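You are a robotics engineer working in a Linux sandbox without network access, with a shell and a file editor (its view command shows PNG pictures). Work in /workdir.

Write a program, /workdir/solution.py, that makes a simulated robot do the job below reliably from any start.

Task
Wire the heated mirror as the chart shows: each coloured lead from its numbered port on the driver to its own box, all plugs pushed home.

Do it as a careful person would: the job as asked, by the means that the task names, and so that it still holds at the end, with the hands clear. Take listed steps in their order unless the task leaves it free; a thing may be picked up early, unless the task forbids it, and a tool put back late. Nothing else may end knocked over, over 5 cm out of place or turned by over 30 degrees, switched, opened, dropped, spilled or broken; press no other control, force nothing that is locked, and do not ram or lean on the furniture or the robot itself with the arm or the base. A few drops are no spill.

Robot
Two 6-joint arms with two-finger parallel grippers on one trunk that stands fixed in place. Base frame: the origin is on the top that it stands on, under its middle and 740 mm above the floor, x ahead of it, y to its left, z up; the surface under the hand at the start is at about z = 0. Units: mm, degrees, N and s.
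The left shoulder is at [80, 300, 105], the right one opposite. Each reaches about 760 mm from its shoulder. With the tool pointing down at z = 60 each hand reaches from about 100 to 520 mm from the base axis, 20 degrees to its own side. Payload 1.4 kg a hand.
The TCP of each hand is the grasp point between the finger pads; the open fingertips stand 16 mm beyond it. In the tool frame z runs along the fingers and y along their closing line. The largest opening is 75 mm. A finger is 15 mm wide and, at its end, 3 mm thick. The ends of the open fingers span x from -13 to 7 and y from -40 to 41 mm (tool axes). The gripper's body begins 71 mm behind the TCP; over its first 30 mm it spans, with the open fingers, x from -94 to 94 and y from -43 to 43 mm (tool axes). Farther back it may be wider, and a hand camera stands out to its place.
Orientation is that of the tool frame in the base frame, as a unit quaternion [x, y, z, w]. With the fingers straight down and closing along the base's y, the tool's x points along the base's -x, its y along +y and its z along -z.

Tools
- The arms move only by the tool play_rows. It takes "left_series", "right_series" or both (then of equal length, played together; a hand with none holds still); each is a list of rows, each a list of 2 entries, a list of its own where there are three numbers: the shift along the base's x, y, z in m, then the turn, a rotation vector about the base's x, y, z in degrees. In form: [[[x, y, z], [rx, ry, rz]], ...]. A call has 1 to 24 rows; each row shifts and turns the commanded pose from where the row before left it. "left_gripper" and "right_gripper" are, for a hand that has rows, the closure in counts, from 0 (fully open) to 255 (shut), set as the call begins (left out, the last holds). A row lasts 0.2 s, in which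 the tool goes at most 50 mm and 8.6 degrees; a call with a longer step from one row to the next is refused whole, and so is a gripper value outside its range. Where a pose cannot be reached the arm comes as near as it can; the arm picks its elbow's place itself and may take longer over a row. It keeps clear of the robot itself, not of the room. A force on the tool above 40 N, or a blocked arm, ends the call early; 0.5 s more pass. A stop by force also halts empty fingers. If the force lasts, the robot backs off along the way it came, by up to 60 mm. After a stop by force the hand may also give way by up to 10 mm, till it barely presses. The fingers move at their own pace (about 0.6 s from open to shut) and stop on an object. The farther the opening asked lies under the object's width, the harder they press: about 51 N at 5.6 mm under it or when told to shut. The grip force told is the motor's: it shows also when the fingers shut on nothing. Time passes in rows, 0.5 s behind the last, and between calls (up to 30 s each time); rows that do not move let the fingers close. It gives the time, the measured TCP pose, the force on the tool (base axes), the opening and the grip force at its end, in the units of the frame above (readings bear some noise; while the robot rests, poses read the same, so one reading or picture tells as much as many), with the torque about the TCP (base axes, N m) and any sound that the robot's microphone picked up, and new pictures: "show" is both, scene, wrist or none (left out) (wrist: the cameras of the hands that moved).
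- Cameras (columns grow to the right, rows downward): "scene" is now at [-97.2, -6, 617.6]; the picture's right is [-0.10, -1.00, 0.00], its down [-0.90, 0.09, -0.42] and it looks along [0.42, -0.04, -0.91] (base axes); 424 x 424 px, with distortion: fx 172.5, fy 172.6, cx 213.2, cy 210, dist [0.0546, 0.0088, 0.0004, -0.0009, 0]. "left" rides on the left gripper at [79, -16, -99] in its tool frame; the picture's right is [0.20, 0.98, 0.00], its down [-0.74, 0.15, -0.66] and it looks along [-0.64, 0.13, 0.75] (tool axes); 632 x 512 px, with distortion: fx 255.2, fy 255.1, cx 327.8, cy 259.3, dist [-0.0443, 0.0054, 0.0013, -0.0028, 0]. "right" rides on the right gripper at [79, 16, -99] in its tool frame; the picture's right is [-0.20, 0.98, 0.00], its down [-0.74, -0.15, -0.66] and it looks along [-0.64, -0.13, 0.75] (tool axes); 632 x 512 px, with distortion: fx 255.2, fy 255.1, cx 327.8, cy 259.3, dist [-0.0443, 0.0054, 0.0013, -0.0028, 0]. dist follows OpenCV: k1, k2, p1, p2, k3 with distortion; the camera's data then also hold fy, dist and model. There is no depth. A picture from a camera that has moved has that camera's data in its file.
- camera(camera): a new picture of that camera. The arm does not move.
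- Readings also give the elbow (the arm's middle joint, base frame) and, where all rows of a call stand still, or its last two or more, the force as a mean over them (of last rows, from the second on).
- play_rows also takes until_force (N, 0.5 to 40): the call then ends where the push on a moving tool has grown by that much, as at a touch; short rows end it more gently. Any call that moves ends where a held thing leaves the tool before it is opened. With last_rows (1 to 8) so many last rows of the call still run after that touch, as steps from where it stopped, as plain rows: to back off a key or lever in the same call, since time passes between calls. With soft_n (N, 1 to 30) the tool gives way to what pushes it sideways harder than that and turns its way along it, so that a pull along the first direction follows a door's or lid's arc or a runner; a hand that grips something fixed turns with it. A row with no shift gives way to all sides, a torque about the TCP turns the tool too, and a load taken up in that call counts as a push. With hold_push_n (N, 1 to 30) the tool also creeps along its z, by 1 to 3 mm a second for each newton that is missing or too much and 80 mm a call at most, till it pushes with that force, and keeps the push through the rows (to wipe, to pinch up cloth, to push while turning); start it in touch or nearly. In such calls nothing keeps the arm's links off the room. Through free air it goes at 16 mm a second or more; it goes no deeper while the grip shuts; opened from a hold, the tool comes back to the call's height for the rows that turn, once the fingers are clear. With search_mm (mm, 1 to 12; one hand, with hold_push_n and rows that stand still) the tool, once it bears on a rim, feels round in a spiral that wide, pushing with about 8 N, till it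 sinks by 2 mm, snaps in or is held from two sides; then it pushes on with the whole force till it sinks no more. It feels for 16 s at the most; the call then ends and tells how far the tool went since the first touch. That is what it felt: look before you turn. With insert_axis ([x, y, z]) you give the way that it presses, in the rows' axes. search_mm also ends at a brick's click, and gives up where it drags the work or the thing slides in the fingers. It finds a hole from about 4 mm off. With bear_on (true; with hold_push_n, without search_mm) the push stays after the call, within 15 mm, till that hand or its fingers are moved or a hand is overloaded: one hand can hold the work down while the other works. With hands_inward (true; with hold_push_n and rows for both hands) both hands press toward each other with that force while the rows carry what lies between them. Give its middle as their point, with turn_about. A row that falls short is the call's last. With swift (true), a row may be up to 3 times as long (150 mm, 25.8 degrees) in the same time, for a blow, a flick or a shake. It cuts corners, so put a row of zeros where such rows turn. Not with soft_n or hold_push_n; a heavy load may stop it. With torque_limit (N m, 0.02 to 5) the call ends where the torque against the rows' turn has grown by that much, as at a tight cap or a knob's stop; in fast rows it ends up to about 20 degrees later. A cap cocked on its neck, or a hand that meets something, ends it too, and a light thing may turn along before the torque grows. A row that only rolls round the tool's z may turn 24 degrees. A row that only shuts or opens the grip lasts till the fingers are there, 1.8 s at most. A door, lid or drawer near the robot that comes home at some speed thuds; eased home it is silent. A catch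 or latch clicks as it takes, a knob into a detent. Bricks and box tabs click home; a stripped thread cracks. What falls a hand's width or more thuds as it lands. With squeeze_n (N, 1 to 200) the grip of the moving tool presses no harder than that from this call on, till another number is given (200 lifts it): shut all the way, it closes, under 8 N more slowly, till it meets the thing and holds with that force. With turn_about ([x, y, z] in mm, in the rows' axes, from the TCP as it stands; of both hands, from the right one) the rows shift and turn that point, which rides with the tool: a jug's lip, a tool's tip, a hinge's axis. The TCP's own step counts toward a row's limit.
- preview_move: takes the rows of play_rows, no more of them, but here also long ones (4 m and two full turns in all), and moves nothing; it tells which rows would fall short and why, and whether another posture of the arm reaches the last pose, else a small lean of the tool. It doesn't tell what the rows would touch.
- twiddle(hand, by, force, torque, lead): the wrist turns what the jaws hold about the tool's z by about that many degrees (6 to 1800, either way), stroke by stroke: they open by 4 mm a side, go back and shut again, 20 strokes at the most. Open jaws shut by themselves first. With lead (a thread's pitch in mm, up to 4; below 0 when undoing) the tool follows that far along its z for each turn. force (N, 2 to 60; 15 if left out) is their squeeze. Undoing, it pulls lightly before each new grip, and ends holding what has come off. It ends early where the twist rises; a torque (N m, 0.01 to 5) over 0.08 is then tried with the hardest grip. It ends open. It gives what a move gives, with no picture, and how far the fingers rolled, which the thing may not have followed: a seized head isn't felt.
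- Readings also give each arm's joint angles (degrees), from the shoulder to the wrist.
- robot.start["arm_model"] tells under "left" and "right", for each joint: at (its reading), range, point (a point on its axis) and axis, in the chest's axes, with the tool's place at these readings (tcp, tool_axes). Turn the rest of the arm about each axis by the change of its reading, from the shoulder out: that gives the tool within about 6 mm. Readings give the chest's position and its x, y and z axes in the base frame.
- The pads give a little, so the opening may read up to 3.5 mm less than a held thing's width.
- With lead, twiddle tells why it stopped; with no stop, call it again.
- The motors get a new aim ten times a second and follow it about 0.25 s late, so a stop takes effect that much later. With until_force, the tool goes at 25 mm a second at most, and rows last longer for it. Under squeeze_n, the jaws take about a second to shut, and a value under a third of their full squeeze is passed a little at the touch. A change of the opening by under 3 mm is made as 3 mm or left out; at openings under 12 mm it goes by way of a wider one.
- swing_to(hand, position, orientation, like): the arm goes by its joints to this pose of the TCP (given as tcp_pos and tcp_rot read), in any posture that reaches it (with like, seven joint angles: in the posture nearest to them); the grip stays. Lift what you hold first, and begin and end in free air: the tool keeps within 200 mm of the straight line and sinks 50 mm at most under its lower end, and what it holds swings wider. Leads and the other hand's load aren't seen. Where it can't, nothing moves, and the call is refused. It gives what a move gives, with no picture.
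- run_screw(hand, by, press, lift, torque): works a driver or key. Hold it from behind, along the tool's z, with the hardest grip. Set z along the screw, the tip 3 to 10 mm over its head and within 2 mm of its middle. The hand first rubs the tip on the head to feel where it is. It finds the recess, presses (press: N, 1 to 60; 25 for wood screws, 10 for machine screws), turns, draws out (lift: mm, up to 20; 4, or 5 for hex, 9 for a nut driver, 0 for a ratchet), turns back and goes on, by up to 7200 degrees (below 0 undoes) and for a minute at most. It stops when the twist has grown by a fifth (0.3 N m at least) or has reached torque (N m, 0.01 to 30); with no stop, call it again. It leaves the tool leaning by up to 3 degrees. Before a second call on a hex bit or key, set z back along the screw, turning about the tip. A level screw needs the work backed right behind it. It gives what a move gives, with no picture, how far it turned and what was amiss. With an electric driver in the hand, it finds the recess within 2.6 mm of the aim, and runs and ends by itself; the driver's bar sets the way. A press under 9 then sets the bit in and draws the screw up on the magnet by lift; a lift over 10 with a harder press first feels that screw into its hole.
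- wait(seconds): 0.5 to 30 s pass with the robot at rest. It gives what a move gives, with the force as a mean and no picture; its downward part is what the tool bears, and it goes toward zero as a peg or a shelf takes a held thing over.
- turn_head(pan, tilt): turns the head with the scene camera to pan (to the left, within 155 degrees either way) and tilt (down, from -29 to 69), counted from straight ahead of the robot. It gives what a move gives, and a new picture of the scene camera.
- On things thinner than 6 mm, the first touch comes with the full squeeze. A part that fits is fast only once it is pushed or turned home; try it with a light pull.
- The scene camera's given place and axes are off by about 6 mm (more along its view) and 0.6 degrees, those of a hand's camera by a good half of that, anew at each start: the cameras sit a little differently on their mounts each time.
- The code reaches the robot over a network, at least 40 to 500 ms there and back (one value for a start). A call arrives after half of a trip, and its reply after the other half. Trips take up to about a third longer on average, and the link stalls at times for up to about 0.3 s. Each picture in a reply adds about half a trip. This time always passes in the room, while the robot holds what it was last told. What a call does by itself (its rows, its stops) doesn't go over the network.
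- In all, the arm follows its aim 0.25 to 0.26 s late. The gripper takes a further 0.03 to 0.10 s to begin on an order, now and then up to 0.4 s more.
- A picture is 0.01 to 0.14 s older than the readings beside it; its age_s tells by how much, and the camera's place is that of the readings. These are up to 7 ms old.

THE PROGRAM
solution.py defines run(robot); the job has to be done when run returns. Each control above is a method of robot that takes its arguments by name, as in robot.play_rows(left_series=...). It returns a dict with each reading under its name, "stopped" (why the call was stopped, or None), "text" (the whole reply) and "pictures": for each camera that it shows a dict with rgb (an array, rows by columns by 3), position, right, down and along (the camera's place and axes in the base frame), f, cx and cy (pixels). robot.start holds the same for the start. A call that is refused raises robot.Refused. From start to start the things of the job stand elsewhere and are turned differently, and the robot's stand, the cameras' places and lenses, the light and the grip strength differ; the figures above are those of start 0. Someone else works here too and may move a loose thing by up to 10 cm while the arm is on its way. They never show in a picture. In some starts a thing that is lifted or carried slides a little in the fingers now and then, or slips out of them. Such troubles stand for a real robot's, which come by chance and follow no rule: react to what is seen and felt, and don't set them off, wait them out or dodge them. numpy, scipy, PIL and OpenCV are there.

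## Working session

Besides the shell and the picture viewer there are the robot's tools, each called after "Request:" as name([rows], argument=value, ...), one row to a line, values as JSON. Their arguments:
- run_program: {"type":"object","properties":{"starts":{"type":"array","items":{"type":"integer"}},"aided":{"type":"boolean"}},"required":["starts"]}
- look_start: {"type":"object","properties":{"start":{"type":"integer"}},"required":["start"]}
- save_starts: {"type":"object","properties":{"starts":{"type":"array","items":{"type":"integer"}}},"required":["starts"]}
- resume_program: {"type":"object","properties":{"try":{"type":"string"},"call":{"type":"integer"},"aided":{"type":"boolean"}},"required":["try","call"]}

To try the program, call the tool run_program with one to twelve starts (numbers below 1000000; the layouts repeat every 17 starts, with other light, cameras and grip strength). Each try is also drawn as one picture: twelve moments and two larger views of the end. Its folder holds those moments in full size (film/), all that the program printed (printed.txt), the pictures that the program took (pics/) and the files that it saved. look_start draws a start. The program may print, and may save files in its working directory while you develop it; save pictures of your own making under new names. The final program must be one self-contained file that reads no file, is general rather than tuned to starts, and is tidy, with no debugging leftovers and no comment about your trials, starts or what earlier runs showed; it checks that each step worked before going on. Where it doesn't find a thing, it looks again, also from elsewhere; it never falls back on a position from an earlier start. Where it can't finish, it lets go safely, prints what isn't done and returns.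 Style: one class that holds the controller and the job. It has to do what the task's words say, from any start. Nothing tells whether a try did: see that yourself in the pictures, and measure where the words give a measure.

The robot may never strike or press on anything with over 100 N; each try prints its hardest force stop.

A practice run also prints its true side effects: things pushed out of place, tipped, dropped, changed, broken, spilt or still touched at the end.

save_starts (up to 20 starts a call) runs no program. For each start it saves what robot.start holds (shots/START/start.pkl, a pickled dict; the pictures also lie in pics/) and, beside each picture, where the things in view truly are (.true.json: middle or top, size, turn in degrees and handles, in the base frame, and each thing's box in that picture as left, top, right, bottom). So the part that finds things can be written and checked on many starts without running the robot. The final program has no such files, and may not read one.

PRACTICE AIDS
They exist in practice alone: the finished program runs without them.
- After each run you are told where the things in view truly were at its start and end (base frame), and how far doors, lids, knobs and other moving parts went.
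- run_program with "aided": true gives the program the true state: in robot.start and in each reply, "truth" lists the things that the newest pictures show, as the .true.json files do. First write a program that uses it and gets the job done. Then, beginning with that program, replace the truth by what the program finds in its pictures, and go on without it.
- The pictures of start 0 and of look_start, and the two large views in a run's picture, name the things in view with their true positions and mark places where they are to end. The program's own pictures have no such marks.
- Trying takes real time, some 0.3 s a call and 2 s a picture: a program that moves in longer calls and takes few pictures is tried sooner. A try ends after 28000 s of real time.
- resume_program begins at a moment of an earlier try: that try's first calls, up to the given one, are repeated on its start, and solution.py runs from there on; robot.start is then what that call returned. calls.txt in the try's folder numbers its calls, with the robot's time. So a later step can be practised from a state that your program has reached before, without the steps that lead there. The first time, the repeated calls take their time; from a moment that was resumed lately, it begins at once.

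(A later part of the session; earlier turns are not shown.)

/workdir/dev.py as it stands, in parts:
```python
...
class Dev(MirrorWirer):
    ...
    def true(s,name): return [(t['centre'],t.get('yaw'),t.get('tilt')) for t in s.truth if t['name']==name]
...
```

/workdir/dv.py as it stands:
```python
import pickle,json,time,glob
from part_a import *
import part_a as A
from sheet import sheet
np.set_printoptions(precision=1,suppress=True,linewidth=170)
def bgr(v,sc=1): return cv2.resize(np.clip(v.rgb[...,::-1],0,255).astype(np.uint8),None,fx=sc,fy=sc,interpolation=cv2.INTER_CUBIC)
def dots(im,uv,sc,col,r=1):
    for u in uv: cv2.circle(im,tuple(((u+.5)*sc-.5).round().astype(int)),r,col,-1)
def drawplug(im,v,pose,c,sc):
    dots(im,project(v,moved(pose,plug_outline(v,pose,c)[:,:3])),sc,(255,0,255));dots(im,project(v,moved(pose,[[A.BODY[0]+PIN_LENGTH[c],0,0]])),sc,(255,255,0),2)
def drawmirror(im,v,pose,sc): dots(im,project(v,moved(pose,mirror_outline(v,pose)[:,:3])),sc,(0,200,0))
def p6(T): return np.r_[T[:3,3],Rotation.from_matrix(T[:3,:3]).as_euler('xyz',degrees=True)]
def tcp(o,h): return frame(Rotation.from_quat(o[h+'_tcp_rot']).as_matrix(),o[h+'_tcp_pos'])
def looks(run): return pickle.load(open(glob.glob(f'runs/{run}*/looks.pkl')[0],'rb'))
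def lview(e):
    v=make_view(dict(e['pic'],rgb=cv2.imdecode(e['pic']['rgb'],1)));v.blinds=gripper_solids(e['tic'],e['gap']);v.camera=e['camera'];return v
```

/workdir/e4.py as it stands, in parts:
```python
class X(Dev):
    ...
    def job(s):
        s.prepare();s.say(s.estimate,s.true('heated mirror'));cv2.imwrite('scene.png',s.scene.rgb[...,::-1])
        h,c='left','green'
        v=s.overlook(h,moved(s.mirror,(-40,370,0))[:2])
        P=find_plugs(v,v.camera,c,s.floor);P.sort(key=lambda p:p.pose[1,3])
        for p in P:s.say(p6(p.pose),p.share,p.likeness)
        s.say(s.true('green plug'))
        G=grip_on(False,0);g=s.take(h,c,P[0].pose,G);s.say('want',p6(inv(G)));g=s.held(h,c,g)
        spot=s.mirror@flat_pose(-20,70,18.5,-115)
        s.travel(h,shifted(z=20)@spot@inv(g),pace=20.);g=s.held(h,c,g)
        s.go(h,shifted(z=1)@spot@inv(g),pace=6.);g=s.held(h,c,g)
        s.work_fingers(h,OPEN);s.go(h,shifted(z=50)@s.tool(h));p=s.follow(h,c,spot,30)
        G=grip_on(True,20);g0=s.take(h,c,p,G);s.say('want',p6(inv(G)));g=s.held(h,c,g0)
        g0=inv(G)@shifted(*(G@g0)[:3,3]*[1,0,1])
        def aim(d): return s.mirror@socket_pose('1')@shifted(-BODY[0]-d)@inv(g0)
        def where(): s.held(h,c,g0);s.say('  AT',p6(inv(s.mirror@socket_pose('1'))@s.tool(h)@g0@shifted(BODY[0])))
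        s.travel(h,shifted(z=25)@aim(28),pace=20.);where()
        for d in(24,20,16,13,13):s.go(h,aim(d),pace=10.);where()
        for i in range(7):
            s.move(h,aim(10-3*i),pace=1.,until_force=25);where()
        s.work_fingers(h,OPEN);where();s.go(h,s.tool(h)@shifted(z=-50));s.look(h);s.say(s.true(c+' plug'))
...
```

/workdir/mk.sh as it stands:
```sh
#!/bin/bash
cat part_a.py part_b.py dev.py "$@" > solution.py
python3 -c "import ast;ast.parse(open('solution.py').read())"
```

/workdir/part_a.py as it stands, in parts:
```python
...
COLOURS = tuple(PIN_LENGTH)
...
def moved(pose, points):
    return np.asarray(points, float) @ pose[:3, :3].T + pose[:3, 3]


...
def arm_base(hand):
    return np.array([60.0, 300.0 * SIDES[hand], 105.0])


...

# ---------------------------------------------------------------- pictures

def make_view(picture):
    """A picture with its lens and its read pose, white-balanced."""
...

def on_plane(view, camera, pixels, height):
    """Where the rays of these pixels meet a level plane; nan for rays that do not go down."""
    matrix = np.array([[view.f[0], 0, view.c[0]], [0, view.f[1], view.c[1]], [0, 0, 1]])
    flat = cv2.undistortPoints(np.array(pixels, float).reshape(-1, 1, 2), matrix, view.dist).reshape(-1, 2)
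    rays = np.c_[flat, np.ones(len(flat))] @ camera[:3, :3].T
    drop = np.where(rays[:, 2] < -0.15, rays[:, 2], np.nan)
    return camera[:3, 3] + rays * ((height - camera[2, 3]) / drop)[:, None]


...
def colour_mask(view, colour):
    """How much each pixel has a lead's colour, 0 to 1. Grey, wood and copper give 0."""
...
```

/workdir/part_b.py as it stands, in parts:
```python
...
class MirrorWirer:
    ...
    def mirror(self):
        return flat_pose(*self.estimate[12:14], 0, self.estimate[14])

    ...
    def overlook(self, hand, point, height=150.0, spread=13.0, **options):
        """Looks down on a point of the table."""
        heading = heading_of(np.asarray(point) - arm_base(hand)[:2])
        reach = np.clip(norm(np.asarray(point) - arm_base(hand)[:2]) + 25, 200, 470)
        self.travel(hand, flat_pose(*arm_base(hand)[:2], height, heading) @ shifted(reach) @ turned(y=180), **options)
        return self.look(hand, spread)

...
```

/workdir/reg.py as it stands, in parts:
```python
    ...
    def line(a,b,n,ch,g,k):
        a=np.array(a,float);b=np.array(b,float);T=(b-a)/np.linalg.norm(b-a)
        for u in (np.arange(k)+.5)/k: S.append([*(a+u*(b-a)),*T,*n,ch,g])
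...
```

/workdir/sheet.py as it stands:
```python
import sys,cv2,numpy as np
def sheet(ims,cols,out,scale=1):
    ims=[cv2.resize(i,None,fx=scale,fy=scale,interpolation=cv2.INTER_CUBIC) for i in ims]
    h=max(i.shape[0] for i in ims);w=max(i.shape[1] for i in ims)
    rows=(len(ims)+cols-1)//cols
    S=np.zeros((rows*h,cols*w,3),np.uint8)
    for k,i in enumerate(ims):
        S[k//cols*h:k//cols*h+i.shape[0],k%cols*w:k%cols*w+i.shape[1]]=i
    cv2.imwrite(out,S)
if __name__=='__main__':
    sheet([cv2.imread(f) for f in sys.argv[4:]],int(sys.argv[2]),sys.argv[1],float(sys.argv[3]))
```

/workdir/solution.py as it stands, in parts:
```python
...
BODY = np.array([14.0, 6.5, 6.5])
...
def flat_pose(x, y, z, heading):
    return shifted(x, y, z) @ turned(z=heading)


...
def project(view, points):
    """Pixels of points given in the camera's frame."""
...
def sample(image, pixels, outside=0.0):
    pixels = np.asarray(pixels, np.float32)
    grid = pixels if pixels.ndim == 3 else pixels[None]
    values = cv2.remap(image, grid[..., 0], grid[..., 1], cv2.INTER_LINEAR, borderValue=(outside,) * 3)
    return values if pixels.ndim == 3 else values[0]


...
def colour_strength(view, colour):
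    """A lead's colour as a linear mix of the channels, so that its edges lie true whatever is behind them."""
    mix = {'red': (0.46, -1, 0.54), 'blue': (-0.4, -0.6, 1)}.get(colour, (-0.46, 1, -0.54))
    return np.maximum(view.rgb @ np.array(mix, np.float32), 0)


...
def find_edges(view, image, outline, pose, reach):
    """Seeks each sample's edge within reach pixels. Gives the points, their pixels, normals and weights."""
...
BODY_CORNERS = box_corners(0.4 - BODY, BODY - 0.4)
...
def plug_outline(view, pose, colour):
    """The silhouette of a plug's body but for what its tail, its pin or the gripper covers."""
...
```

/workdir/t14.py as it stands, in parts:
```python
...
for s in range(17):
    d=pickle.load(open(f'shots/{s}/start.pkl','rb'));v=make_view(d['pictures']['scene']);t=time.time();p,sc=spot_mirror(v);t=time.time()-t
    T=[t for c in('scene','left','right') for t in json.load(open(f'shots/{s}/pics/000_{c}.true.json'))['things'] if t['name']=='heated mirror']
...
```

View /workdir/v/a.png

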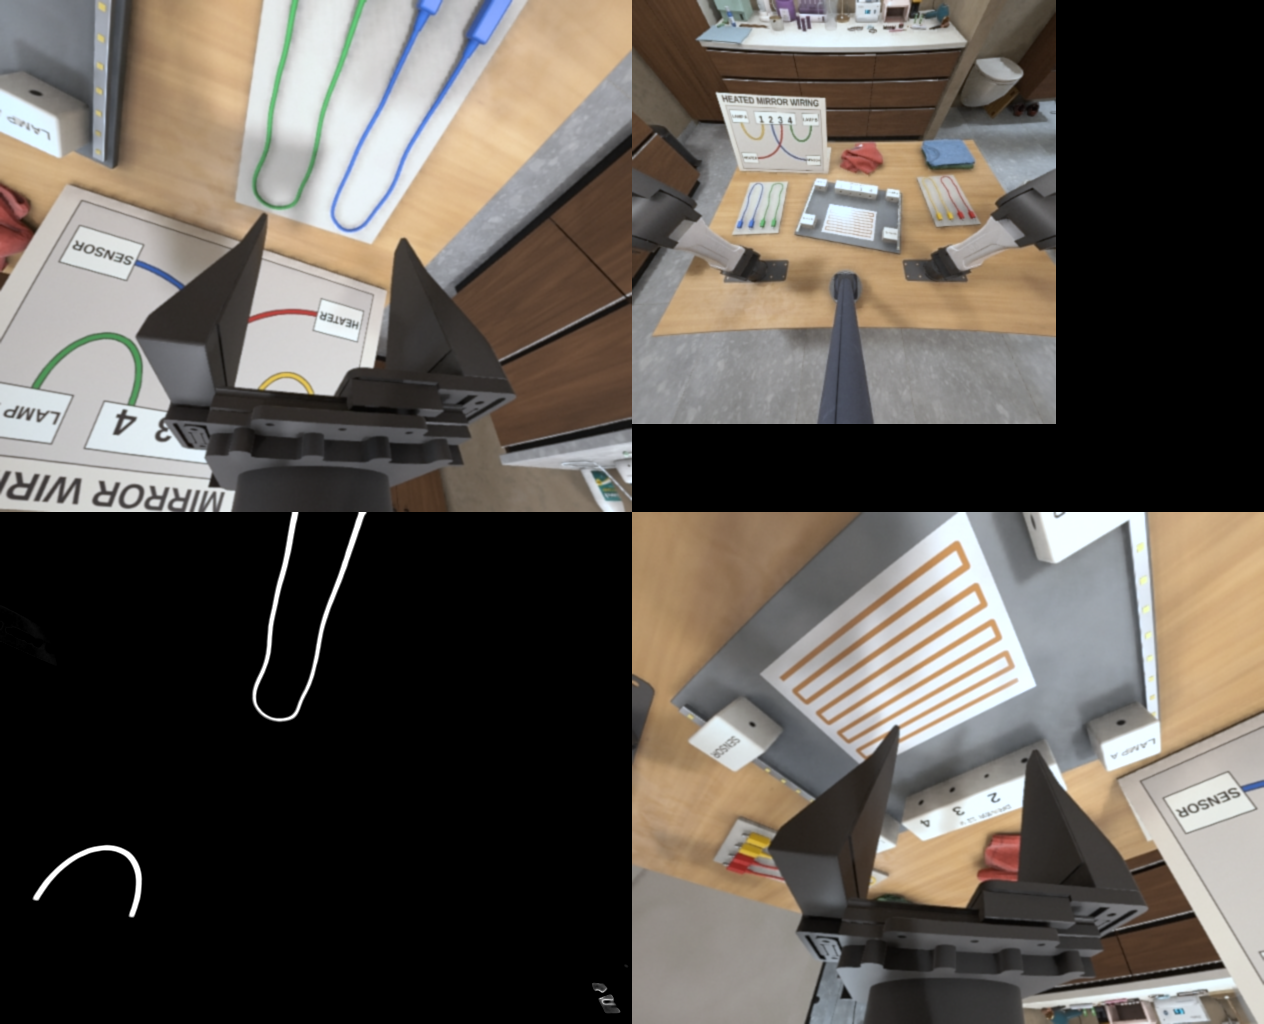

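```bash
cd /workdir && python3 - <<'EOF'
s=open('part_a.py').read()
s+='''

def spot_plugs(view, colour):
    """Rough places of small blobs of a colour within the arms' reach, from a wide picture, best first."""
    mask = colour_mask(view, colour)
    blobs = cv2.GaussianBlur(mask, (0, 0), 1.3) - 1.5 * cv2.GaussianBlur(mask, (0, 0), 6)
    rows, columns = np.nonzero((blobs >= cv2.dilate(blobs, np.ones((5, 5)))) & (blobs > 0.08))
    order = np.argsort(-blobs[rows, columns])
    places = on_plane(view, view.pose, np.c_[columns, rows][order], 15) if len(order) else []
    return [place[:2] for place in places if -50 < place[0] < 470 and abs(place[1]) < 850]


# ---------------------------------------------------------------- the chart
# It is drawn as a map of the mirror. Where the lines meet its labels, in port spacings to the right and down:

CHART_LABELS = {'LAMP A': (-3.8, 0), '1': (-1.5, 0), '2': (-0.5, 0), '3': (0.5, 0), '4': (1.5, 0), 'LAMP B': (3.8, 0),
                'HEATER': (-2.9, 4.3), 'SENSOR': (2.9, 4.3)}


def drawn_lines(view, colour):
    """The two end pixels of each thin line of a colour on a white ground, longest first."""
    ground = cv2.medianBlur(np.clip(view.rgb, 0, 255).astype(np.uint8), 11).astype(float) + 1
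    white = (ground.min(2) > 0.82 * ground.max(2)) & (ground.min(2) > 70)
    points = np.argwhere((colour_mask(view, colour) > 0.12) & white)[:, ::-1]
    if len(points) < 12:
        return []
    tree = cKDTree(points)
    graph = tree.sparse_distance_matrix(tree, 7.0 if colour in ('red', 'blue') else 4.0).tocsr()
    _, labels = connected_components(graph)
    lines = []
    for label in np.nonzero(np.bincount(labels) >= 12)[0]:
        ends = [np.argmax(labels == label)]
        for _ in range(2):
            lengths = np.where(labels == label, dijkstra(graph, indices=ends[-1]), 0)
            ends.append(lengths.argmax())
        lines.append((lengths.max(), points[ends[1:]]))
    return [ends for length, ends in sorted(lines, key=lambda line: -line[0])[:4] if length > 15]


def read_chart(view):
    """Each colour's port and box, or None if no four lines in the picture fit the chart's labels."""
    names = list(CHART_LABELS)
    anchors = np.c_[list(CHART_LABELS.values()), np.ones(8)]
    best, wiring = 0.45, None
    for lines in product(*(drawn_lines(view, colour) for colour in COLOURS)):
        rays = rays_of(view, view.pose, np.concatenate(lines))
        ends = -rays[:, 1:] / (rays @ [0.95, 0, -0.3])[:, None]
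        order = np.argsort(ends[:, 1])
        order = np.r_[sorted(order[:6], key=lambda i: ends[i, 0]), sorted(order[6:], key=lambda i: ends[i, 0])]
        mapping = np.linalg.lstsq(np.c_[ends[order], np.ones(8)], anchors, rcond=None)[0]
        miss = np.sqrt(((np.c_[ends[order], np.ones(8)] @ mapping - anchors) ** 2).sum(1).mean())
        joined = {colour: sorted(names[i] for i in np.nonzero(order // 2 == index)[0])
                  for index, colour in enumerate(COLOURS)}
        if miss < best and all(port.isdigit() and not box.isdigit() for port, box in joined.values()):
            best, wiring = miss, joined
    return wiring
'''
s=s.replace('''def on_plane(view, camera, pixels, height):
    """Where the rays of these pixels meet a level plane; nan for rays that do not go down."""
    matrix = np.array([[view.f[0], 0, view.c[0]], [0, view.f[1], view.c[1]], [0, 0, 1]])
    flat = cv2.undistortPoints(np.array(pixels, float).reshape(-1, 1, 2), matrix, view.dist).reshape(-1, 2)
    rays = np.c_[flat, np.ones(len(flat))] @ camera[:3, :3].T
''','''def rays_of(view, camera, pixels):
    matrix = np.array([[view.f[0], 0, view.c[0]], [0, view.f[1], view.c[1]], [0, 0, 1]])
    flat = cv2.undistortPoints(np.array(pixels, float).reshape(-1, 1, 2), matrix, view.dist).reshape(-1, 2)
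    return np.c_[flat, np.ones(len(flat))] @ camera[:3, :3].T


def on_plane(view, camera, pixels, height):
    """Where the rays of these pixels meet a level plane; nan for rays that do not go down."""
    rays = rays_of(view, camera, pixels)
''')
open('part_a.py','w').write(s)
s=open('part_b.py').read()
s=s.replace("np.clip(norm(np.asarray(point) - arm_base(hand)[:2]) + 25, 200, 470)","np.clip(norm(np.asarray(point) - arm_base(hand)[:2]), 170, 470)")
open('part_b.py','w').write(s)
s=open('e4.py').read()
s=s.replace("moved(s.mirror,(-40,370,0))[:2]","spot_plugs(s.scene,c)[0]").replace(";cv2.imwrite('scene.png',s.scene.rgb[...,::-1])","")
open('e4.py','w').write(s)
EOF
cat > t15.py <<'EOF'
from dv import *
src=open('part_a.py').read().replace("        if miss < best and","        if miss<.8:print('   miss %.2f'%miss,(np.c_[ends[order], np.ones(8)] @ mapping)[:,:2].round(1).tolist())\n        if miss < best and");exec(src)
for s in range(17):
    d=pickle.load(open(f'shots/{s}/start.pkl','rb'));v=make_view(d['pictures']['scene']);print(s,read_chart(v),[len(drawn_lines(v,c)) for c in COLOURS])
    T=json.load(open(f'shots/{s}/pics/000_scene.true.json'))['things'];out=[]
    for c in COLOURS:
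        P=[t['centre'][:2] for t in T if t['name']==c+' plug']
        out.append([int(min(norm(p-np.array(P),axis=1))) for p in spot_plugs(v,c)[:3]] if P else None)
    print('      ',out)
EOF
python3 t15.py; ./mk.sh e4.py
```

```text
0 None [2, 2, 1, 4]
       [[8, 6, 656], [6, 8, 323], [5, 4], [7]]
1 None [4, 2, 2, 2]
       [[17, 16, 704], [16, 16, 228], [17, 14], [19, 16, 322]]
2 None [4, 4, 1, 2]
       [[10, 10, 735], [9, 55], [4], [6, 12, 492]]
3 None [4, 2, 1, 4]
       [[6, 37, 685], [9, 10], [11, 12], [15, 13]]
   miss 0.04 [[-3.8, -0.0], [-1.4, -0.0], [-0.6, 0.0], [0.5, -0.0], [1.5, 0.0], [3.8, -0.0], [-2.9, 4.3], [2.9, 4.3]]
4 {'yellow': ['1', 'LAMP A'], 'red': ['3', 'HEATER'], 'green': ['4', 'LAMP B'], 'blue': ['2', 'SENSOR']} [4, 3, 3, 4]
       [[11, 6, 658], [8, 8, 60], [13, 15], [16, 14, 100]]
   miss 0.05 [[-3.8, 0.1], [-1.6, 0.0], [-0.4, -0.1], [0.5, 0.0], [1.5, -0.0], [3.8, 0.0], [-2.9, 4.3], [2.9, 4.3]]
   miss 0.79 [[-2.7, -0.0], [-1.5, 0.1], [-0.4, -0.1], [-0.3, 0.0], [2.4, 0.0], [2.5, -0.0], [-3.5, 4.3], [3.4, 4.3]]
5 {'yellow': ['1', 'LAMP A'], 'red': ['3', 'HEATER'], 'green': ['4', 'LAMP B'], 'blue': ['2', 'SENSOR']} [4, 2, 4, 2]
       [[8, 8, 711], [9, 10, 207], [10, 11], [13, 15, 111]]
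6 None [2, 1, 0, 4]
       [[23, 24, 699], [28, 337, 328], [14, 14], [15]]
   miss 0.79 [[-2.7, 0.1], [-1.6, -0.0], [-0.4, -0.1], [-0.3, 0.0], [2.5, 0.1], [2.5, -0.0], [-3.4, 4.3], [3.4, 4.3]]
7 None [4, 3, 4, 4]
       [[10, 736, 713], [6, 6, 250], [6, 2, 139], [5, 5, 130]]
8 None [4, 2, 4, 4]
       [[11, 9, 724], [10, 7], [12, 13], [12, 15, 273]]
   miss 0.66 [[-2.7, -0.2], [-2.1, -0.2], [-0.4, -0.0], [-0.3, -0.0], [2.1, 0.3], [3.3, 0.3], [-3.2, 4.6], [3.3, 3.8]]
9 None [3, 2, 1, 3]
       [[12, 10, 672], [9, 10], [18], [26, 26]]
   miss 0.78 [[-2.8, -0.3], [-2.5, -0.3], [-0.9, 0.1], [1.0, 0.3], [1.3, 0.2], [4.0, 0.5], [-2.7, 4.9], [2.6, 3.2]]
10 None [4, 2, 3, 4]
       [[12, 13, 698], None, [13, 11], [13, 24]]
11 None [4, 2, 3, 4]
       [[10, 673, 632], [7, 8], [5, 4], [4, 5]]
12 None [4, 2, 4, 4]
       [[9, 9, 715], [10, 367, 372], [9, 7], [8, 9, 425]]
13 None [4, 3, 2, 2]
       [[14, 11, 607], [11, 12], None, [13, 13, 439]]
   miss 0.73 [[-3.1, -0.7], [-1.3, 0.1], [-1.1, 0.1], [-0.4, 0.2], [2.1, 0.1], [3.5, 0.6], [-3.0, 4.8], [3.2, 3.4]]
   miss 0.04 [[-3.8, 0.0], [-1.5, -0.0], [-0.5, -0.0], [0.5, 0.0], [1.6, -0.0], [3.8, 0.0], [-2.9, 4.3], [2.9, 4.3]]
   miss 0.78 [[-3.7, -0.3], [-1.4, 0.1], [-0.3, -0.2], [-0.2, -0.1], [1.7, 0.6], [3.9, 1.0], [-2.9, 4.9], [2.8, 2.7]]
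   miss 0.77 [[-3.2, -0.2], [-2.4, -0.2], [-0.1, 0.0], [0.3, -0.3], [2.0, 0.2], [3.3, 1.0], [-2.9, 4.8], [3.1, 3.2]]
   miss 0.80 [[-2.8, -0.0], [-1.5, 0.1], [-0.4, -0.1], [-0.2, 0.0], [2.5, 0.1], [2.4, -0.1], [-3.5, 4.3], [3.4, 4.3]]
   miss 0.73 [[-3.6, -0.8], [-1.4, 0.3], [-0.7, 0.3], [0.2, -0.0], [1.4, 0.2], [4.0, 0.9], [-3.0, 4.8], [3.0, 2.8]]
14 {'yellow': ['1', 'LAMP A'], 'red': ['3', 'HEATER'], 'green': ['4', 'LAMP B'], 'blue': ['2', 'SENSOR']} [4, 3, 4, 4]
       [[16, 19, 769], [19, 19, 216], [13, 15], [12, 10, 118]]
15 None [4, 1, 2, 4]
       [[21, 19, 249], None, [21, 23], [23, 20, 199]]
16 None [4, 3, 1, 3]
       [[5, 6, 575], [8, 8], [10, 9], [10, 8]]
```

Request:
run_program(starts=[0], aided=true)

```text
start 0: the program ran to its end; ended at 108 s after 69 calls; force stops 0; side effects: none; picture: runs/007_start0/film.png
truly, at the start (base frame, mm): yellow lead middle [384.0, -384.0, 11.0]; yellow plug middle [262.0, -372.0, 15.0], turned -86.0 degrees; yellow plug middle [265.0, -414.0, 15.0], turned -86.0 degrees; blue lead middle [352.0, 390.0, 11.0]; blue plug middle [230.0, 365.0, 15.0], turned -88.0 degrees; red lead middle [390.0, -468.0, 11.0]; red plug middle [268.0, -456.0, 15.0], turned -86.0 degrees; red plug middle [271.0, -498.0, 15.0], turned -86.0 degrees; green lead middle [355.0, 306.0, 11.0]; green plug middle [234.0, 323.0, 15.0], turned -88.0 degrees; green plug middle [235.0, 281.0, 15.0], turned -88.0 degrees; lead board middle [324.0, 347.0, 4.0], turned -88.0 degrees; cable board middle [357.0, -429.0, 4.0], turned -86.0 degrees; wiring chart middle [612.0, 290.0, 133.0], turned -92.0 degrees; heated mirror middle [288.0, -26.0, 27.0], turned -101.0 degrees; folded green t-shirt middle [615.0, -499.0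, 10.0], turned -1.0 degrees
truly, at the end (base frame, mm): yellow lead middle [384.0, -384.0, 11.0]; yellow plug middle [262.0, -372.0, 15.0], turned -86.0 degrees; yellow plug middle [265.0, -414.0, 15.0], turned -86.0 degrees; blue lead middle [352.0, 390.0, 11.0]; red lead middle [390.0, -468.0, 11.0]; red plug middle [268.0, -456.0, 15.0], turned -86.0 degrees; red plug middle [271.0, -498.0, 15.0], turned -86.0 degrees; green lead middle [327.0, 176.0, 15.0]; green plug middle [229.0, 321.0, 15.0], turned -127.0 degrees; green plug middle [357.0, 28.0, 32.0], turned 70.0 degrees; heated mirror middle [288.0, -26.0, 27.0], turned -101.0 degrees; cable board middle [357.0, -429.0, 4.0], turned -86.0 degrees; small red t-shirt middle [612.0, -90.0, 22.0], its own corners (two of the hem, then the upper outer ends) [[561.0, -113.0, 3.0], [616.0, -84.0, 2.0], [644.0, -152.0, 1.0], [568.0, 25.0, 2.0]], the middle of its top edge [657.0, -55.0, 2.0], 22% lying open; lead board middle [324.0, 347.0, 4.0], turned -88.0 degrees; wiring chart middle [612.0, 290.0, 133.0], turned -92.0 degrees
-2.0, 1.7, -1.0] gap 12.0
 51    87   held [-2.1  0.7  1.6 -0.1 -0.6  0. ] 0.92 [([229.0, 321.0, 15.0], -125.0, 90), ([343.0, 27.0, 40.0], 79.0, 90)]
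 51    87   AT [-12.9   0.4   1.2   0.2  -0.1  -0.2]
 53    89   look l 192/219  corr [ 0.2 -0.1 -0.   0.1  0.1 -0.1] F [-6.4, 6.0, -1.3] gap 12.0
 53    89   held [-1.9  0.7  1.3 -0.1 -0.7  0.2] 0.92 [([229.0, 321.0, 15.0], -125.0, 90), ([345.0, 27.0, 37.0], 79.0, 90)]
 53    89   AT [-10.9   0.6  -1.3  -0.    0.2   0.2]
 55    91   look l 180/210  corr [-0.1 -0.1  0.  -0.1 -0.1  0.2] F [-2.8, 1.5, -1.4] gap 12.0
 55    91   held [-2.1  0.7  1.6 -0.1 -0.1  0. ] 0.94 [([229.0, 321.0, 15.0], -125.0, 90), ([349.0, 26.0, 39.0], 79.0, 90)]
 55    91   AT [-6.3  0.3  0.5 -0.2 -0.   0.3]
 57    93   look l 173/204  corr [-0.1  0.1 -0.2 -0.   0.  -0.1] F [-1.4, 0.1, 1.2] gap 12.0
 57    93   held [-1.9  0.8  1.5 -0.1 -0.1  0.2] 0.92 [([229.0, 321.0, 15.0], -125.0, 90), ([351.0, 25.0, 38.0], 79.0, 90)]
 57    93   AT [-4.5  0.   0.2 -0.1 -0.1 -0.1]
 59    95   look l 172/205  corr [ 0.2 -0.   0.3 -0.   0.1  0.1] F [-2.5, 1.3, -0.9] gap 12.0
 59    95   held [-1.6  0.8  1.2  0.  -0.8  0.4] 0.90 [([229.0, 321.0, 15.0], -125.0, 90), ([353.0, 24.0, 38.0], 79.0, 90)]
 59    95   AT [-2.4 -1.1 -0.8 -0.  -0.  -0.2]
 61    98   look l 172/203  corr [ 0.1 -0.5 -0.1  0.1  0.  -0.1] F [-3.0, 1.2, -0.7] gap 12.0
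 61    98   held [-1.9  0.7  1.3 -0.  -0.8 -0.3] 0.93 [([229.0, 321.0, 15.0], -125.0, 90), ([353.0, 25.0, 38.0], 78.0, 89)]
 61    98   AT [-2.4 -0.3 -1.3 -0.1  1.2 -0.2]
 63   101   look l 171/201  corr [ 0.5  0.1 -0.1 -0.1  0.2  0.1] F [-2.9, 1.2, -1.3] gap 12.0
 63   101   held [-2.   0.6  1.4 -0.  -0.7 -0.2] 0.92 [([229.0, 321.0, 15.0], -125.0, 90), ([354.0, 25.0, 37.0], 78.0, 88)]
 63   101   AT [-2.1  0.2 -2.1  0.2  1.6 -0.3]
 65   104   look l 165/198  corr [-0.  -0.4  0.2  0.1 -0.1 -0. ] F [-9.3, 5.4, -2.8] gap 12.0
 65   104   held [-1.4  0.6  0.9 -0.1 -0.  -0.3] 0.87 [([229.0, 321.0, 15.0], -125.0, 90), ([356.0, 25.0, 35.0], 78.0, 87)]
 65   104   AT [ 0.3  0.1 -3.7  0.4  1.8 -0.5]
 67   106   look l 143/176  corr [-0.2  0.3  0.4 -0.  -0.1 -0. ] F [-2.1, 1.7, 0.0] gap 27.9
 67   106   held [-0.3  3.1 -2.8  0.8  3.1 -2.4] 0.38 [([229.0, 321.0, 15.0], -127.0, 90), ([357.0, 28.0, 32.0], 70.0, 95)]
 67   106   AT [ 9.4  0.1 -1.9 -0.4  0.2  0.1]
 69   108   look l 151/177  corr [-0.8  1.3 -0.2 -0.4 -0.1 -0.2] F [1.1, 0.1, -3.6] gap 27.9
 69   108 [([229.0, 321.0, 15.0], -127.0, 90), ([357.0, 28.0, 32.0], 70.0, 95)]
```

```bash
cd /workdir && cat runs/007_start0/printed.txt | cut -c1-170 | sed 's/(\[229.0, 321.0, 15.0\], -125.0, 90), //' | head -75
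python3 - <<'EOF'
from dv import *
L=looks('007');print([e['n'] for e in L])
S=[e for e in L if e['n'] in (34,39,45,51,61,65,67,69,37)][:9]
sheet([bgr(lview(e),3)[450:1000,700:1250] for e in S],3,'v/a.png',.8)
EOF
```

```text
  7    15   look l 446/486  corr [-4.1  3.8  2.  -1.6 -0.8 -0.2] F [-5.4, 5.7, -1.5] gap 75.0
 11    27   look r 415/465  corr [ 3.7 -5.6  2.7 -0.2  1.9  2.1] F [-0.5, -1.6, -0.8] gap 75.0
 11    27 [ -0.8   0.2   0.   -1.    1.5   1.   -1.3   0.8  -0.1   1.1   0.2  -0.8 290.5 -28.5 -12.7] [([288.0, -26.0, 27.0], -101.0, 0)]
 14    37   look l 79/107  corr [-8.6  1.6 -6.7 -1.4 -1.3  0.6] F [3.1, -0.4, 1.7] gap 75.0
 14    37 [251.7 289.4  12.6  -0.5   0.2 179.2] 0.8823836505846969 0.8966738023775894
 14    37 [252.6 333.3   9.2  -2.1  -0.2 179.9] 0.9595177728992877 0.92410092783674
 14    37 [([234.0, 323.0, 15.0], -88.0, 90), ([235.0, 281.0, 15.0], -88.0, 90)]
 16    40   look l 78/114  corr [ 5.7  2.4  7.7  1.6  0.2 -0.5] F [0.9, 1.0, 0.6] gap 28.1
 16    40   plug [246.2 284.9   7.    0.1  -2.  179.6] in tool [  1.2  -5.4  70.5 178.9   1.5  -0.1]
 18    42   look l 31/60 NOREG corr [ 0.  0.  0. -0.  0. -0.] F [0.2, 2.0, 2.4] gap 28.1
 18    42   plug [246.1 285.    7.7  -3.3  -2.4 180. ] in tool [  2.6   1.2  31.  176.1   2.5  -0.6]
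 20    44   look l 26/46 NOREG corr [ 0. -0.  0.  0.  0.  0.] F [-4.4, 1.8, 2.6] gap 28.1
 20    44   plug [ 245.8  285.5    8.3   -3.8   -1.3 -178.4] in tool [  3.9   1.3  12.6 176.4   1.5  -1.4]
 21    46 want [  3.5  -0.   11.7 180.    0.   -0. ]
 22    46   look l 26/45 NOREG corr [0. 0. 0. 0. 0. 0.] F [-0.7, 0.4, 2.4] gap 12.0
 22    46   held [ 0.6 -0.7  0.7  0.3  1.4  0.3] 0.61 [([234.0, 323.0, 15.0], -88.0, 90), ([235.0, 282.0, 15.0], -88.0, 90)]
 24    52   look l 237/275  corr [-0.9  8.6 -3.2 -1.6  0.6 -0.9] F [1.6, -0.9, 1.6] gap 12.0
 24    52   held [-0.9  0.2 -1.8  0.7 -0.6 -0.9] 0.94 [([230.0, 321.0, 15.0], -118.0, 90), ([276.0, 54.0, 42.0], -39.0, 90)]
 26    54   look l 220/265  corr [ 0.4  0.4 -0.  -0.   0.2 -0.3] F [-0.1, 1.4, 0.6] gap 12.0
 26    54   held [0.2 0.  0.3 0.8 1.1 0.2] 0.97 [([230.0, 321.0, 15.0], -118.0, 90), ([281.0, 49.0, 26.0], -39.0, 89)]
 29    57   look l 246/292  corr [ 1.1 -0.   0.2  0.2 -0.1 -0. ] F [-1.7, 0.5, -3.4] gap 27.9
 29    57   plug [ 278.6   53.9   14.    -0.5   -3.  -123.4] in tool [  2.2   2.9  67.2 177.8   3.   -6.2]
 32    65   look l 349/416  corr [ 1.4 -2.9 -0.5  0.  -0.4  0.1] F [-0.1, -0.1, 2.0] gap 27.9
 32    65   plug [ 276.    48.    14.1    3.9    2.3 -122.8] in tool [   9.4    4.    77.  -175.4  -22.8  179.2]
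 34    67   look l 260/312  corr [ 1.3  0.6  0.2  0.1 -0.1 -0.1] F [2.1, -0.3, 2.5] gap 27.9
 34    67   plug [ 275.6   47.9   15.2    4.3    1.1 -122.5] in tool [  -1.9   -1.4   31.9 -175.3  -21.6  179.4]
 36    69   look l 227/270  corr [-0.4 -0.   0.2  0.1  0.1 -0. ] F [2.5, -0.7, 4.9] gap 27.7
 36    69   plug [ 274.2   45.    13.5   -0.6   -0.8 -124.1] in tool [  -8.2    0.5   19.   178.7  -19.2 -177.9]
 37    71 want [ -6.7   0.   13.5 180.  -20.  180. ]
 38    71   look l 195/236  corr [-0.1 -0.   0.1 -0.  -0.2 -0. ] F [2.3, 0.0, 3.3] gap 12.0
 38    71   held [-0.7  0.9  0.6 -0.2  0.4  1.1] 0.99 [([230.0, 321.0, 15.0], -118.0, 90), ([282.0, 50.0, 19.0], -31.0, 90)]
 41    78   look l 259/298  corr [ 0.9  0.4  0.5 -0.1  0.7  0.4] F [-0.7, 0.4, 0.9] gap 12.0
 41    78   held [-2.4  0.7  1.6 -0.1 -0.4 -0.2] 0.93 [([230.0, 321.0, 15.0], -123.0, 90), ([324.0, 30.0, 59.0], 78.0, 89)]
 41    78   AT [-32.2  -0.8  20.4  -0.2   0.7  -0.9]
 43    80   look l 223/254  corr [ 0.1 -1.   0.4  0.2 -0.1  0.2] F [-1.0, -0.2, 1.9] gap 12.0
 43    80   held [-2.7  0.7  1.8 -0.1 -0.4 -0.1] 0.95 [([229.0, 321.0, 15.0], -124.0, 90), ([333.0, 29.0, 38.0], 78.0, 90)]
 43    80   AT [-23.3   0.2  -0.2  -0.3   0.3  -0.3]
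 45    82   look l 214/245  corr [-0.2  0.2  0.2 -0.1  0.1  0. ] F [-1.1, 1.9, -1.2] gap 12.0
 45    82   held [-2.4  0.6  1.6 -0.1 -0.6  0. ] 0.94 [([229.0, 321.0, 15.0], -124.0, 90), ([335.0, 30.0, 35.0], 79.0, 90)]
 45    82   AT [-21.7   1.6  -3.3   0.3   0.2   0.2]
 47    83   look l 194/228  corr [ 0.1 -0.1  0.4 -0.   0.  -0. ] F [-2.3, 1.2, -0.4] gap 12.0
 47    83   held [-1.8  0.7  1.4 -0.1 -0.8  0.5] 0.91 [([229.0, 321.0, 15.0], -124.0, 90), ([342.0, 26.0, 39.0], 79.0, 90)]
 47    83   AT [-13.9  -1.6   0.6  -0.   -0.3   0.2]
 49    85   look l 195/223  corr [-0.1  0.2  0.3 -0.2 -0.  -0. ] F [5.4, -6.9, 1.1] gap 12.0
 49    85   held [-2.1  0.7  1.5 -0.1 -0.9  0.1] 0.91 [([229.0, 321.0, 15.0], -124.0, 90), ([343.0, 28.0, 38.0], 79.0, 90)]
 49    85   AT [-12.9   0.9  -0.6   0.2  -0.3  -0.1]
 51    87   look l 196/225  corr [-0.6  0.2 -0.2  0.1 -0.2 -0. ] F [-2.0, 1.7, -1.0] gap 12.0
 51    87   held [-2.1  0.7  1.6 -0.1 -0.6  0. ] 0.92 [([343.0, 27.0, 40.0], 79.0, 90)]
 51    87   AT [-12.9   0.4   1.2   0.2  -0.1  -0.2]
 53    89   look l 192/219  corr [ 0.2 -0.1 -0.   0.1  0.1 -0.1] F [-6.4, 6.0, -1.3] gap 12.0
 53    89   held [-1.9  0.7  1.3 -0.1 -0.7  0.2] 0.92 [([345.0, 27.0, 37.0], 79.0, 90)]
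 53    89   AT [-10.9   0.6  -1.3  -0.    0.2   0.2]
 55    91   look l 180/210  corr [-0.1 -0.1  0.  -0.1 -0.1  0.2] F [-2.8, 1.5, -1.4] gap 12.0
 55    91   held [-2.1  0.7  1.6 -0.1 -0.1  0. ] 0.94 [([349.0, 26.0, 39.0], 79.0, 90)]
 55    91   AT [-6.3  0.3  0.5 -0.2 -0.   0.3]
 57    93   look l 173/204  corr [-0.1  0.1 -0.2 -0.   0.  -0.1] F [-1.4, 0.1, 1.2] gap 12.0
 57    93   held [-1.9  0.8  1.5 -0.1 -0.1  0.2] 0.92 [([351.0, 25.0, 38.0], 79.0, 90)]
 57    93   AT [-4.5  0.   0.2 -0.1 -0.1 -0.1]
 59    95   look l 172/205  corr [ 0.2 -0.   0.3 -0.   0.1  0.1] F [-2.5, 1.3, -0.9] gap 12.0
 59    95   held [-1.6  0.8  1.2  0.  -0.8  0.4] 0.90 [([353.0, 24.0, 38.0], 79.0, 90)]
 59    95   AT [-2.4 -1.1 -0.8 -0.  -0.  -0.2]
 61    98   look l 172/203  corr [ 0.1 -0.5 -0.1  0.1  0.  -0.1] F [-3.0, 1.2, -0.7] gap 12.0
 61    98   held [-1.9  0.7  1.3 -0.  -0.8 -0.3] 0.93 [([353.0, 25.0, 38.0], 78.0, 89)]
 61    98   AT [-2.4 -0.3 -1.3 -0.1  1.2 -0.2]
 63   101   look l 171/201  corr [ 0.5  0.1 -0.1 -0.1  0.2  0.1] F [-2.9, 1.2, -1.3] gap 12.0
 63   101   held [-2.   0.6  1.4 -0.  -0.7 -0.2] 0.92 [([354.0, 25.0, 37.0], 78.0, 88)]
 63   101   AT [-2.1  0.2 -2.1  0.2  1.6 -0.3]
 65   104   look l 165/198  corr [-0.  -0.4  0.2  0.1 -0.1 -0. ] F [-9.3, 5.4, -2.8] gap 12.0
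 65   104   held [-1.4  0.6  0.9 -0.1 -0.  -0.3] 0.87 [([356.0, 25.0, 35.0], 78.0, 87)]
 65   104   AT [ 0.3  0.1 -3.7  0.4  1.8 -0.5]
 67   106   look l 143/176  corr [-0.2  0.3  0.4 -0.  -0.1 -0. ] F [-2.1, 1.7, 0.0] gap 27.9
 67   106   held [-0.3  3.1 -2.8  0.8  3.1 -2.4] 0.38 [([229.0, 321.0, 15.0], -127.0, 90), ([357.0, 28.0, 32.0], 70.0, 95)]
 67   106   AT [ 9.4  0.1 -1.9 -0.4  0.2  0.1]
 69   108   look l 151/177  corr [-0.8  1.3 -0.2 -0.4 -0.1 -0.2] F [1.1, 0.1, -3.6] gap 27.9
 69   108 [([229.0, 321.0, 15.0], -127.0, 90), ([357.0, 28.0, 32.0], 70.0, 95)]
[7, 11, 14, 16, 18, 20, 22, 24, 26, 29, 32, 34, 36, 38, 41, 43, 45, 47, 49, 51, 53, 55, 57, 59, 61, 63, 65, 67, 69]
```

View /workdir/v/a.png

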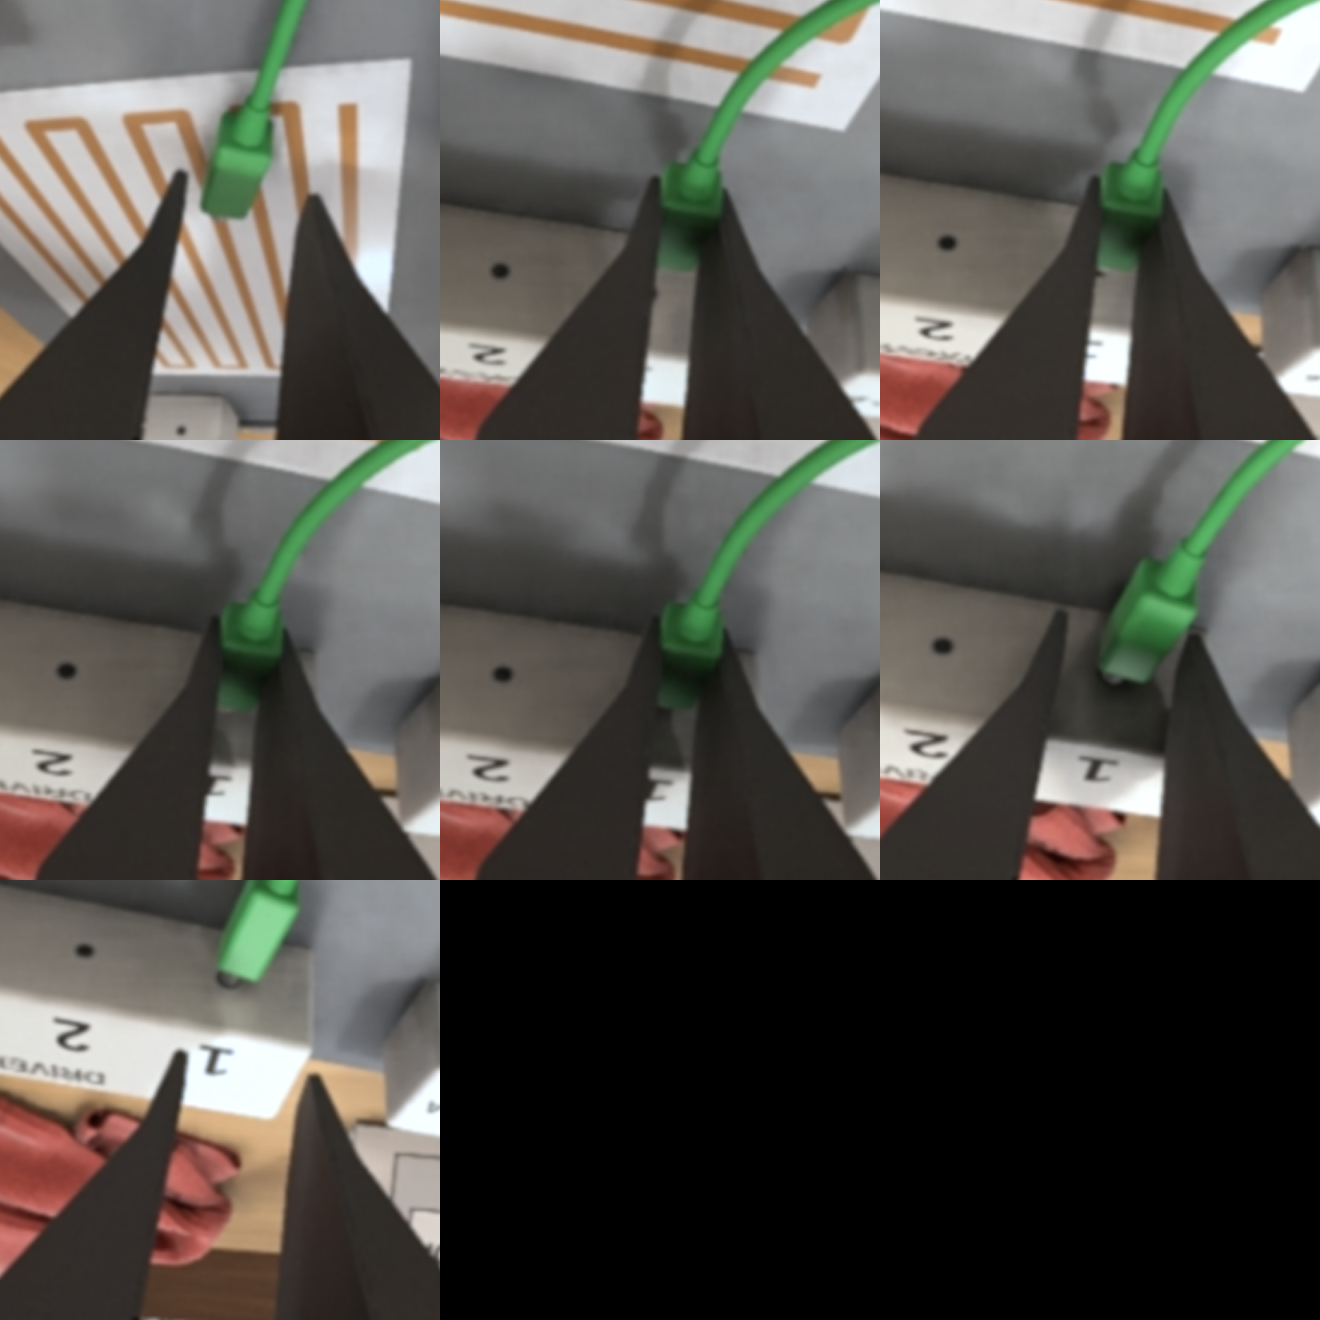

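```bash
cd /workdir
cat > t16.py <<'EOF'
from dv import *
from scipy.optimize import least_squares
L={e['n']:e for e in looks('007')}
P=flat_pose(281,50,18.5,-123)
for fil in(.6,1.2,2.):
  A.BODY_FILLET=fil;x=np.r_[281,50,-123,14,6.5,6.5]
  V=[lview(L[n]) for n in(29,32,34,36)]
  for it in range(6):
    A.BODY[:]=x[3:];D=[]
    for v in V:
        pose=inv(v.camera)@flat_pose(x[0],x[1],12+6.5,x[2]);st=colour_strength(v,'green');lev=np.median(sample(st,project(v,moved(pose,BODY_CORNERS*.4))))
        im=.4*np.minimum(st/lev,1.5);O=plug_outline(v,pose,'green');D.append((v,*find_edges(v,im,O,pose,6 if it<3 else 2)))
    B=x[3:].copy()
    def res(x): return np.concatenate([w*((project(v,moved(inv(v.camera)@flat_pose(x[0],x[1],18.5,x[2]),p+np.sign(p)*np.minimum(np.abs(p)/B,1)*(x[3:]-B)))-px)*nr).sum(1) for v,p,px,nr,w in D])
    r=least_squares(res,x,loss='soft_l1',f_scale=.4);x=r.x
  print(fil,x.round(2).tolist(),r.fun.std().round(2))
A.BODY_FILLET=1.2;A.BODY[:]=x[3:]
ims=[]
for v in V:
    pose=inv(v.camera)@flat_pose(x[0],x[1],18.5,x[2]);c=project(v,pose[:3,3]).astype(int);im=bgr(v,6);drawplug(im,v,pose,'green',6);ims.append(im[c[1]*6-240:c[1]*6+240,c[0]*6-160:c[0]*6+160])
    st=colour_strength(v,'green');im=cv2.resize(np.clip(st*3,0,255).astype(np.uint8),None,fx=6,fy=6,interpolation=cv2.INTER_CUBIC);ims.append(np.dstack([im[c[1]*6-240:c[1]*6+240,c[0]*6-160:c[0]*6+160]]*3))
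sheet(ims[::2]+ims[1::2],4,'v/a.png')
EOF
python3 t16.py
```

```text
0.6 [277.38, 51.74, -123.3, 13.45, 6.0, 5.75] 0.45
1.2 [277.39, 51.73, -123.32, 13.59, 6.07, 5.96] 0.43
2.0 [277.37, 51.62, -123.33, 13.81, 6.17, 6.14] 0.43
```

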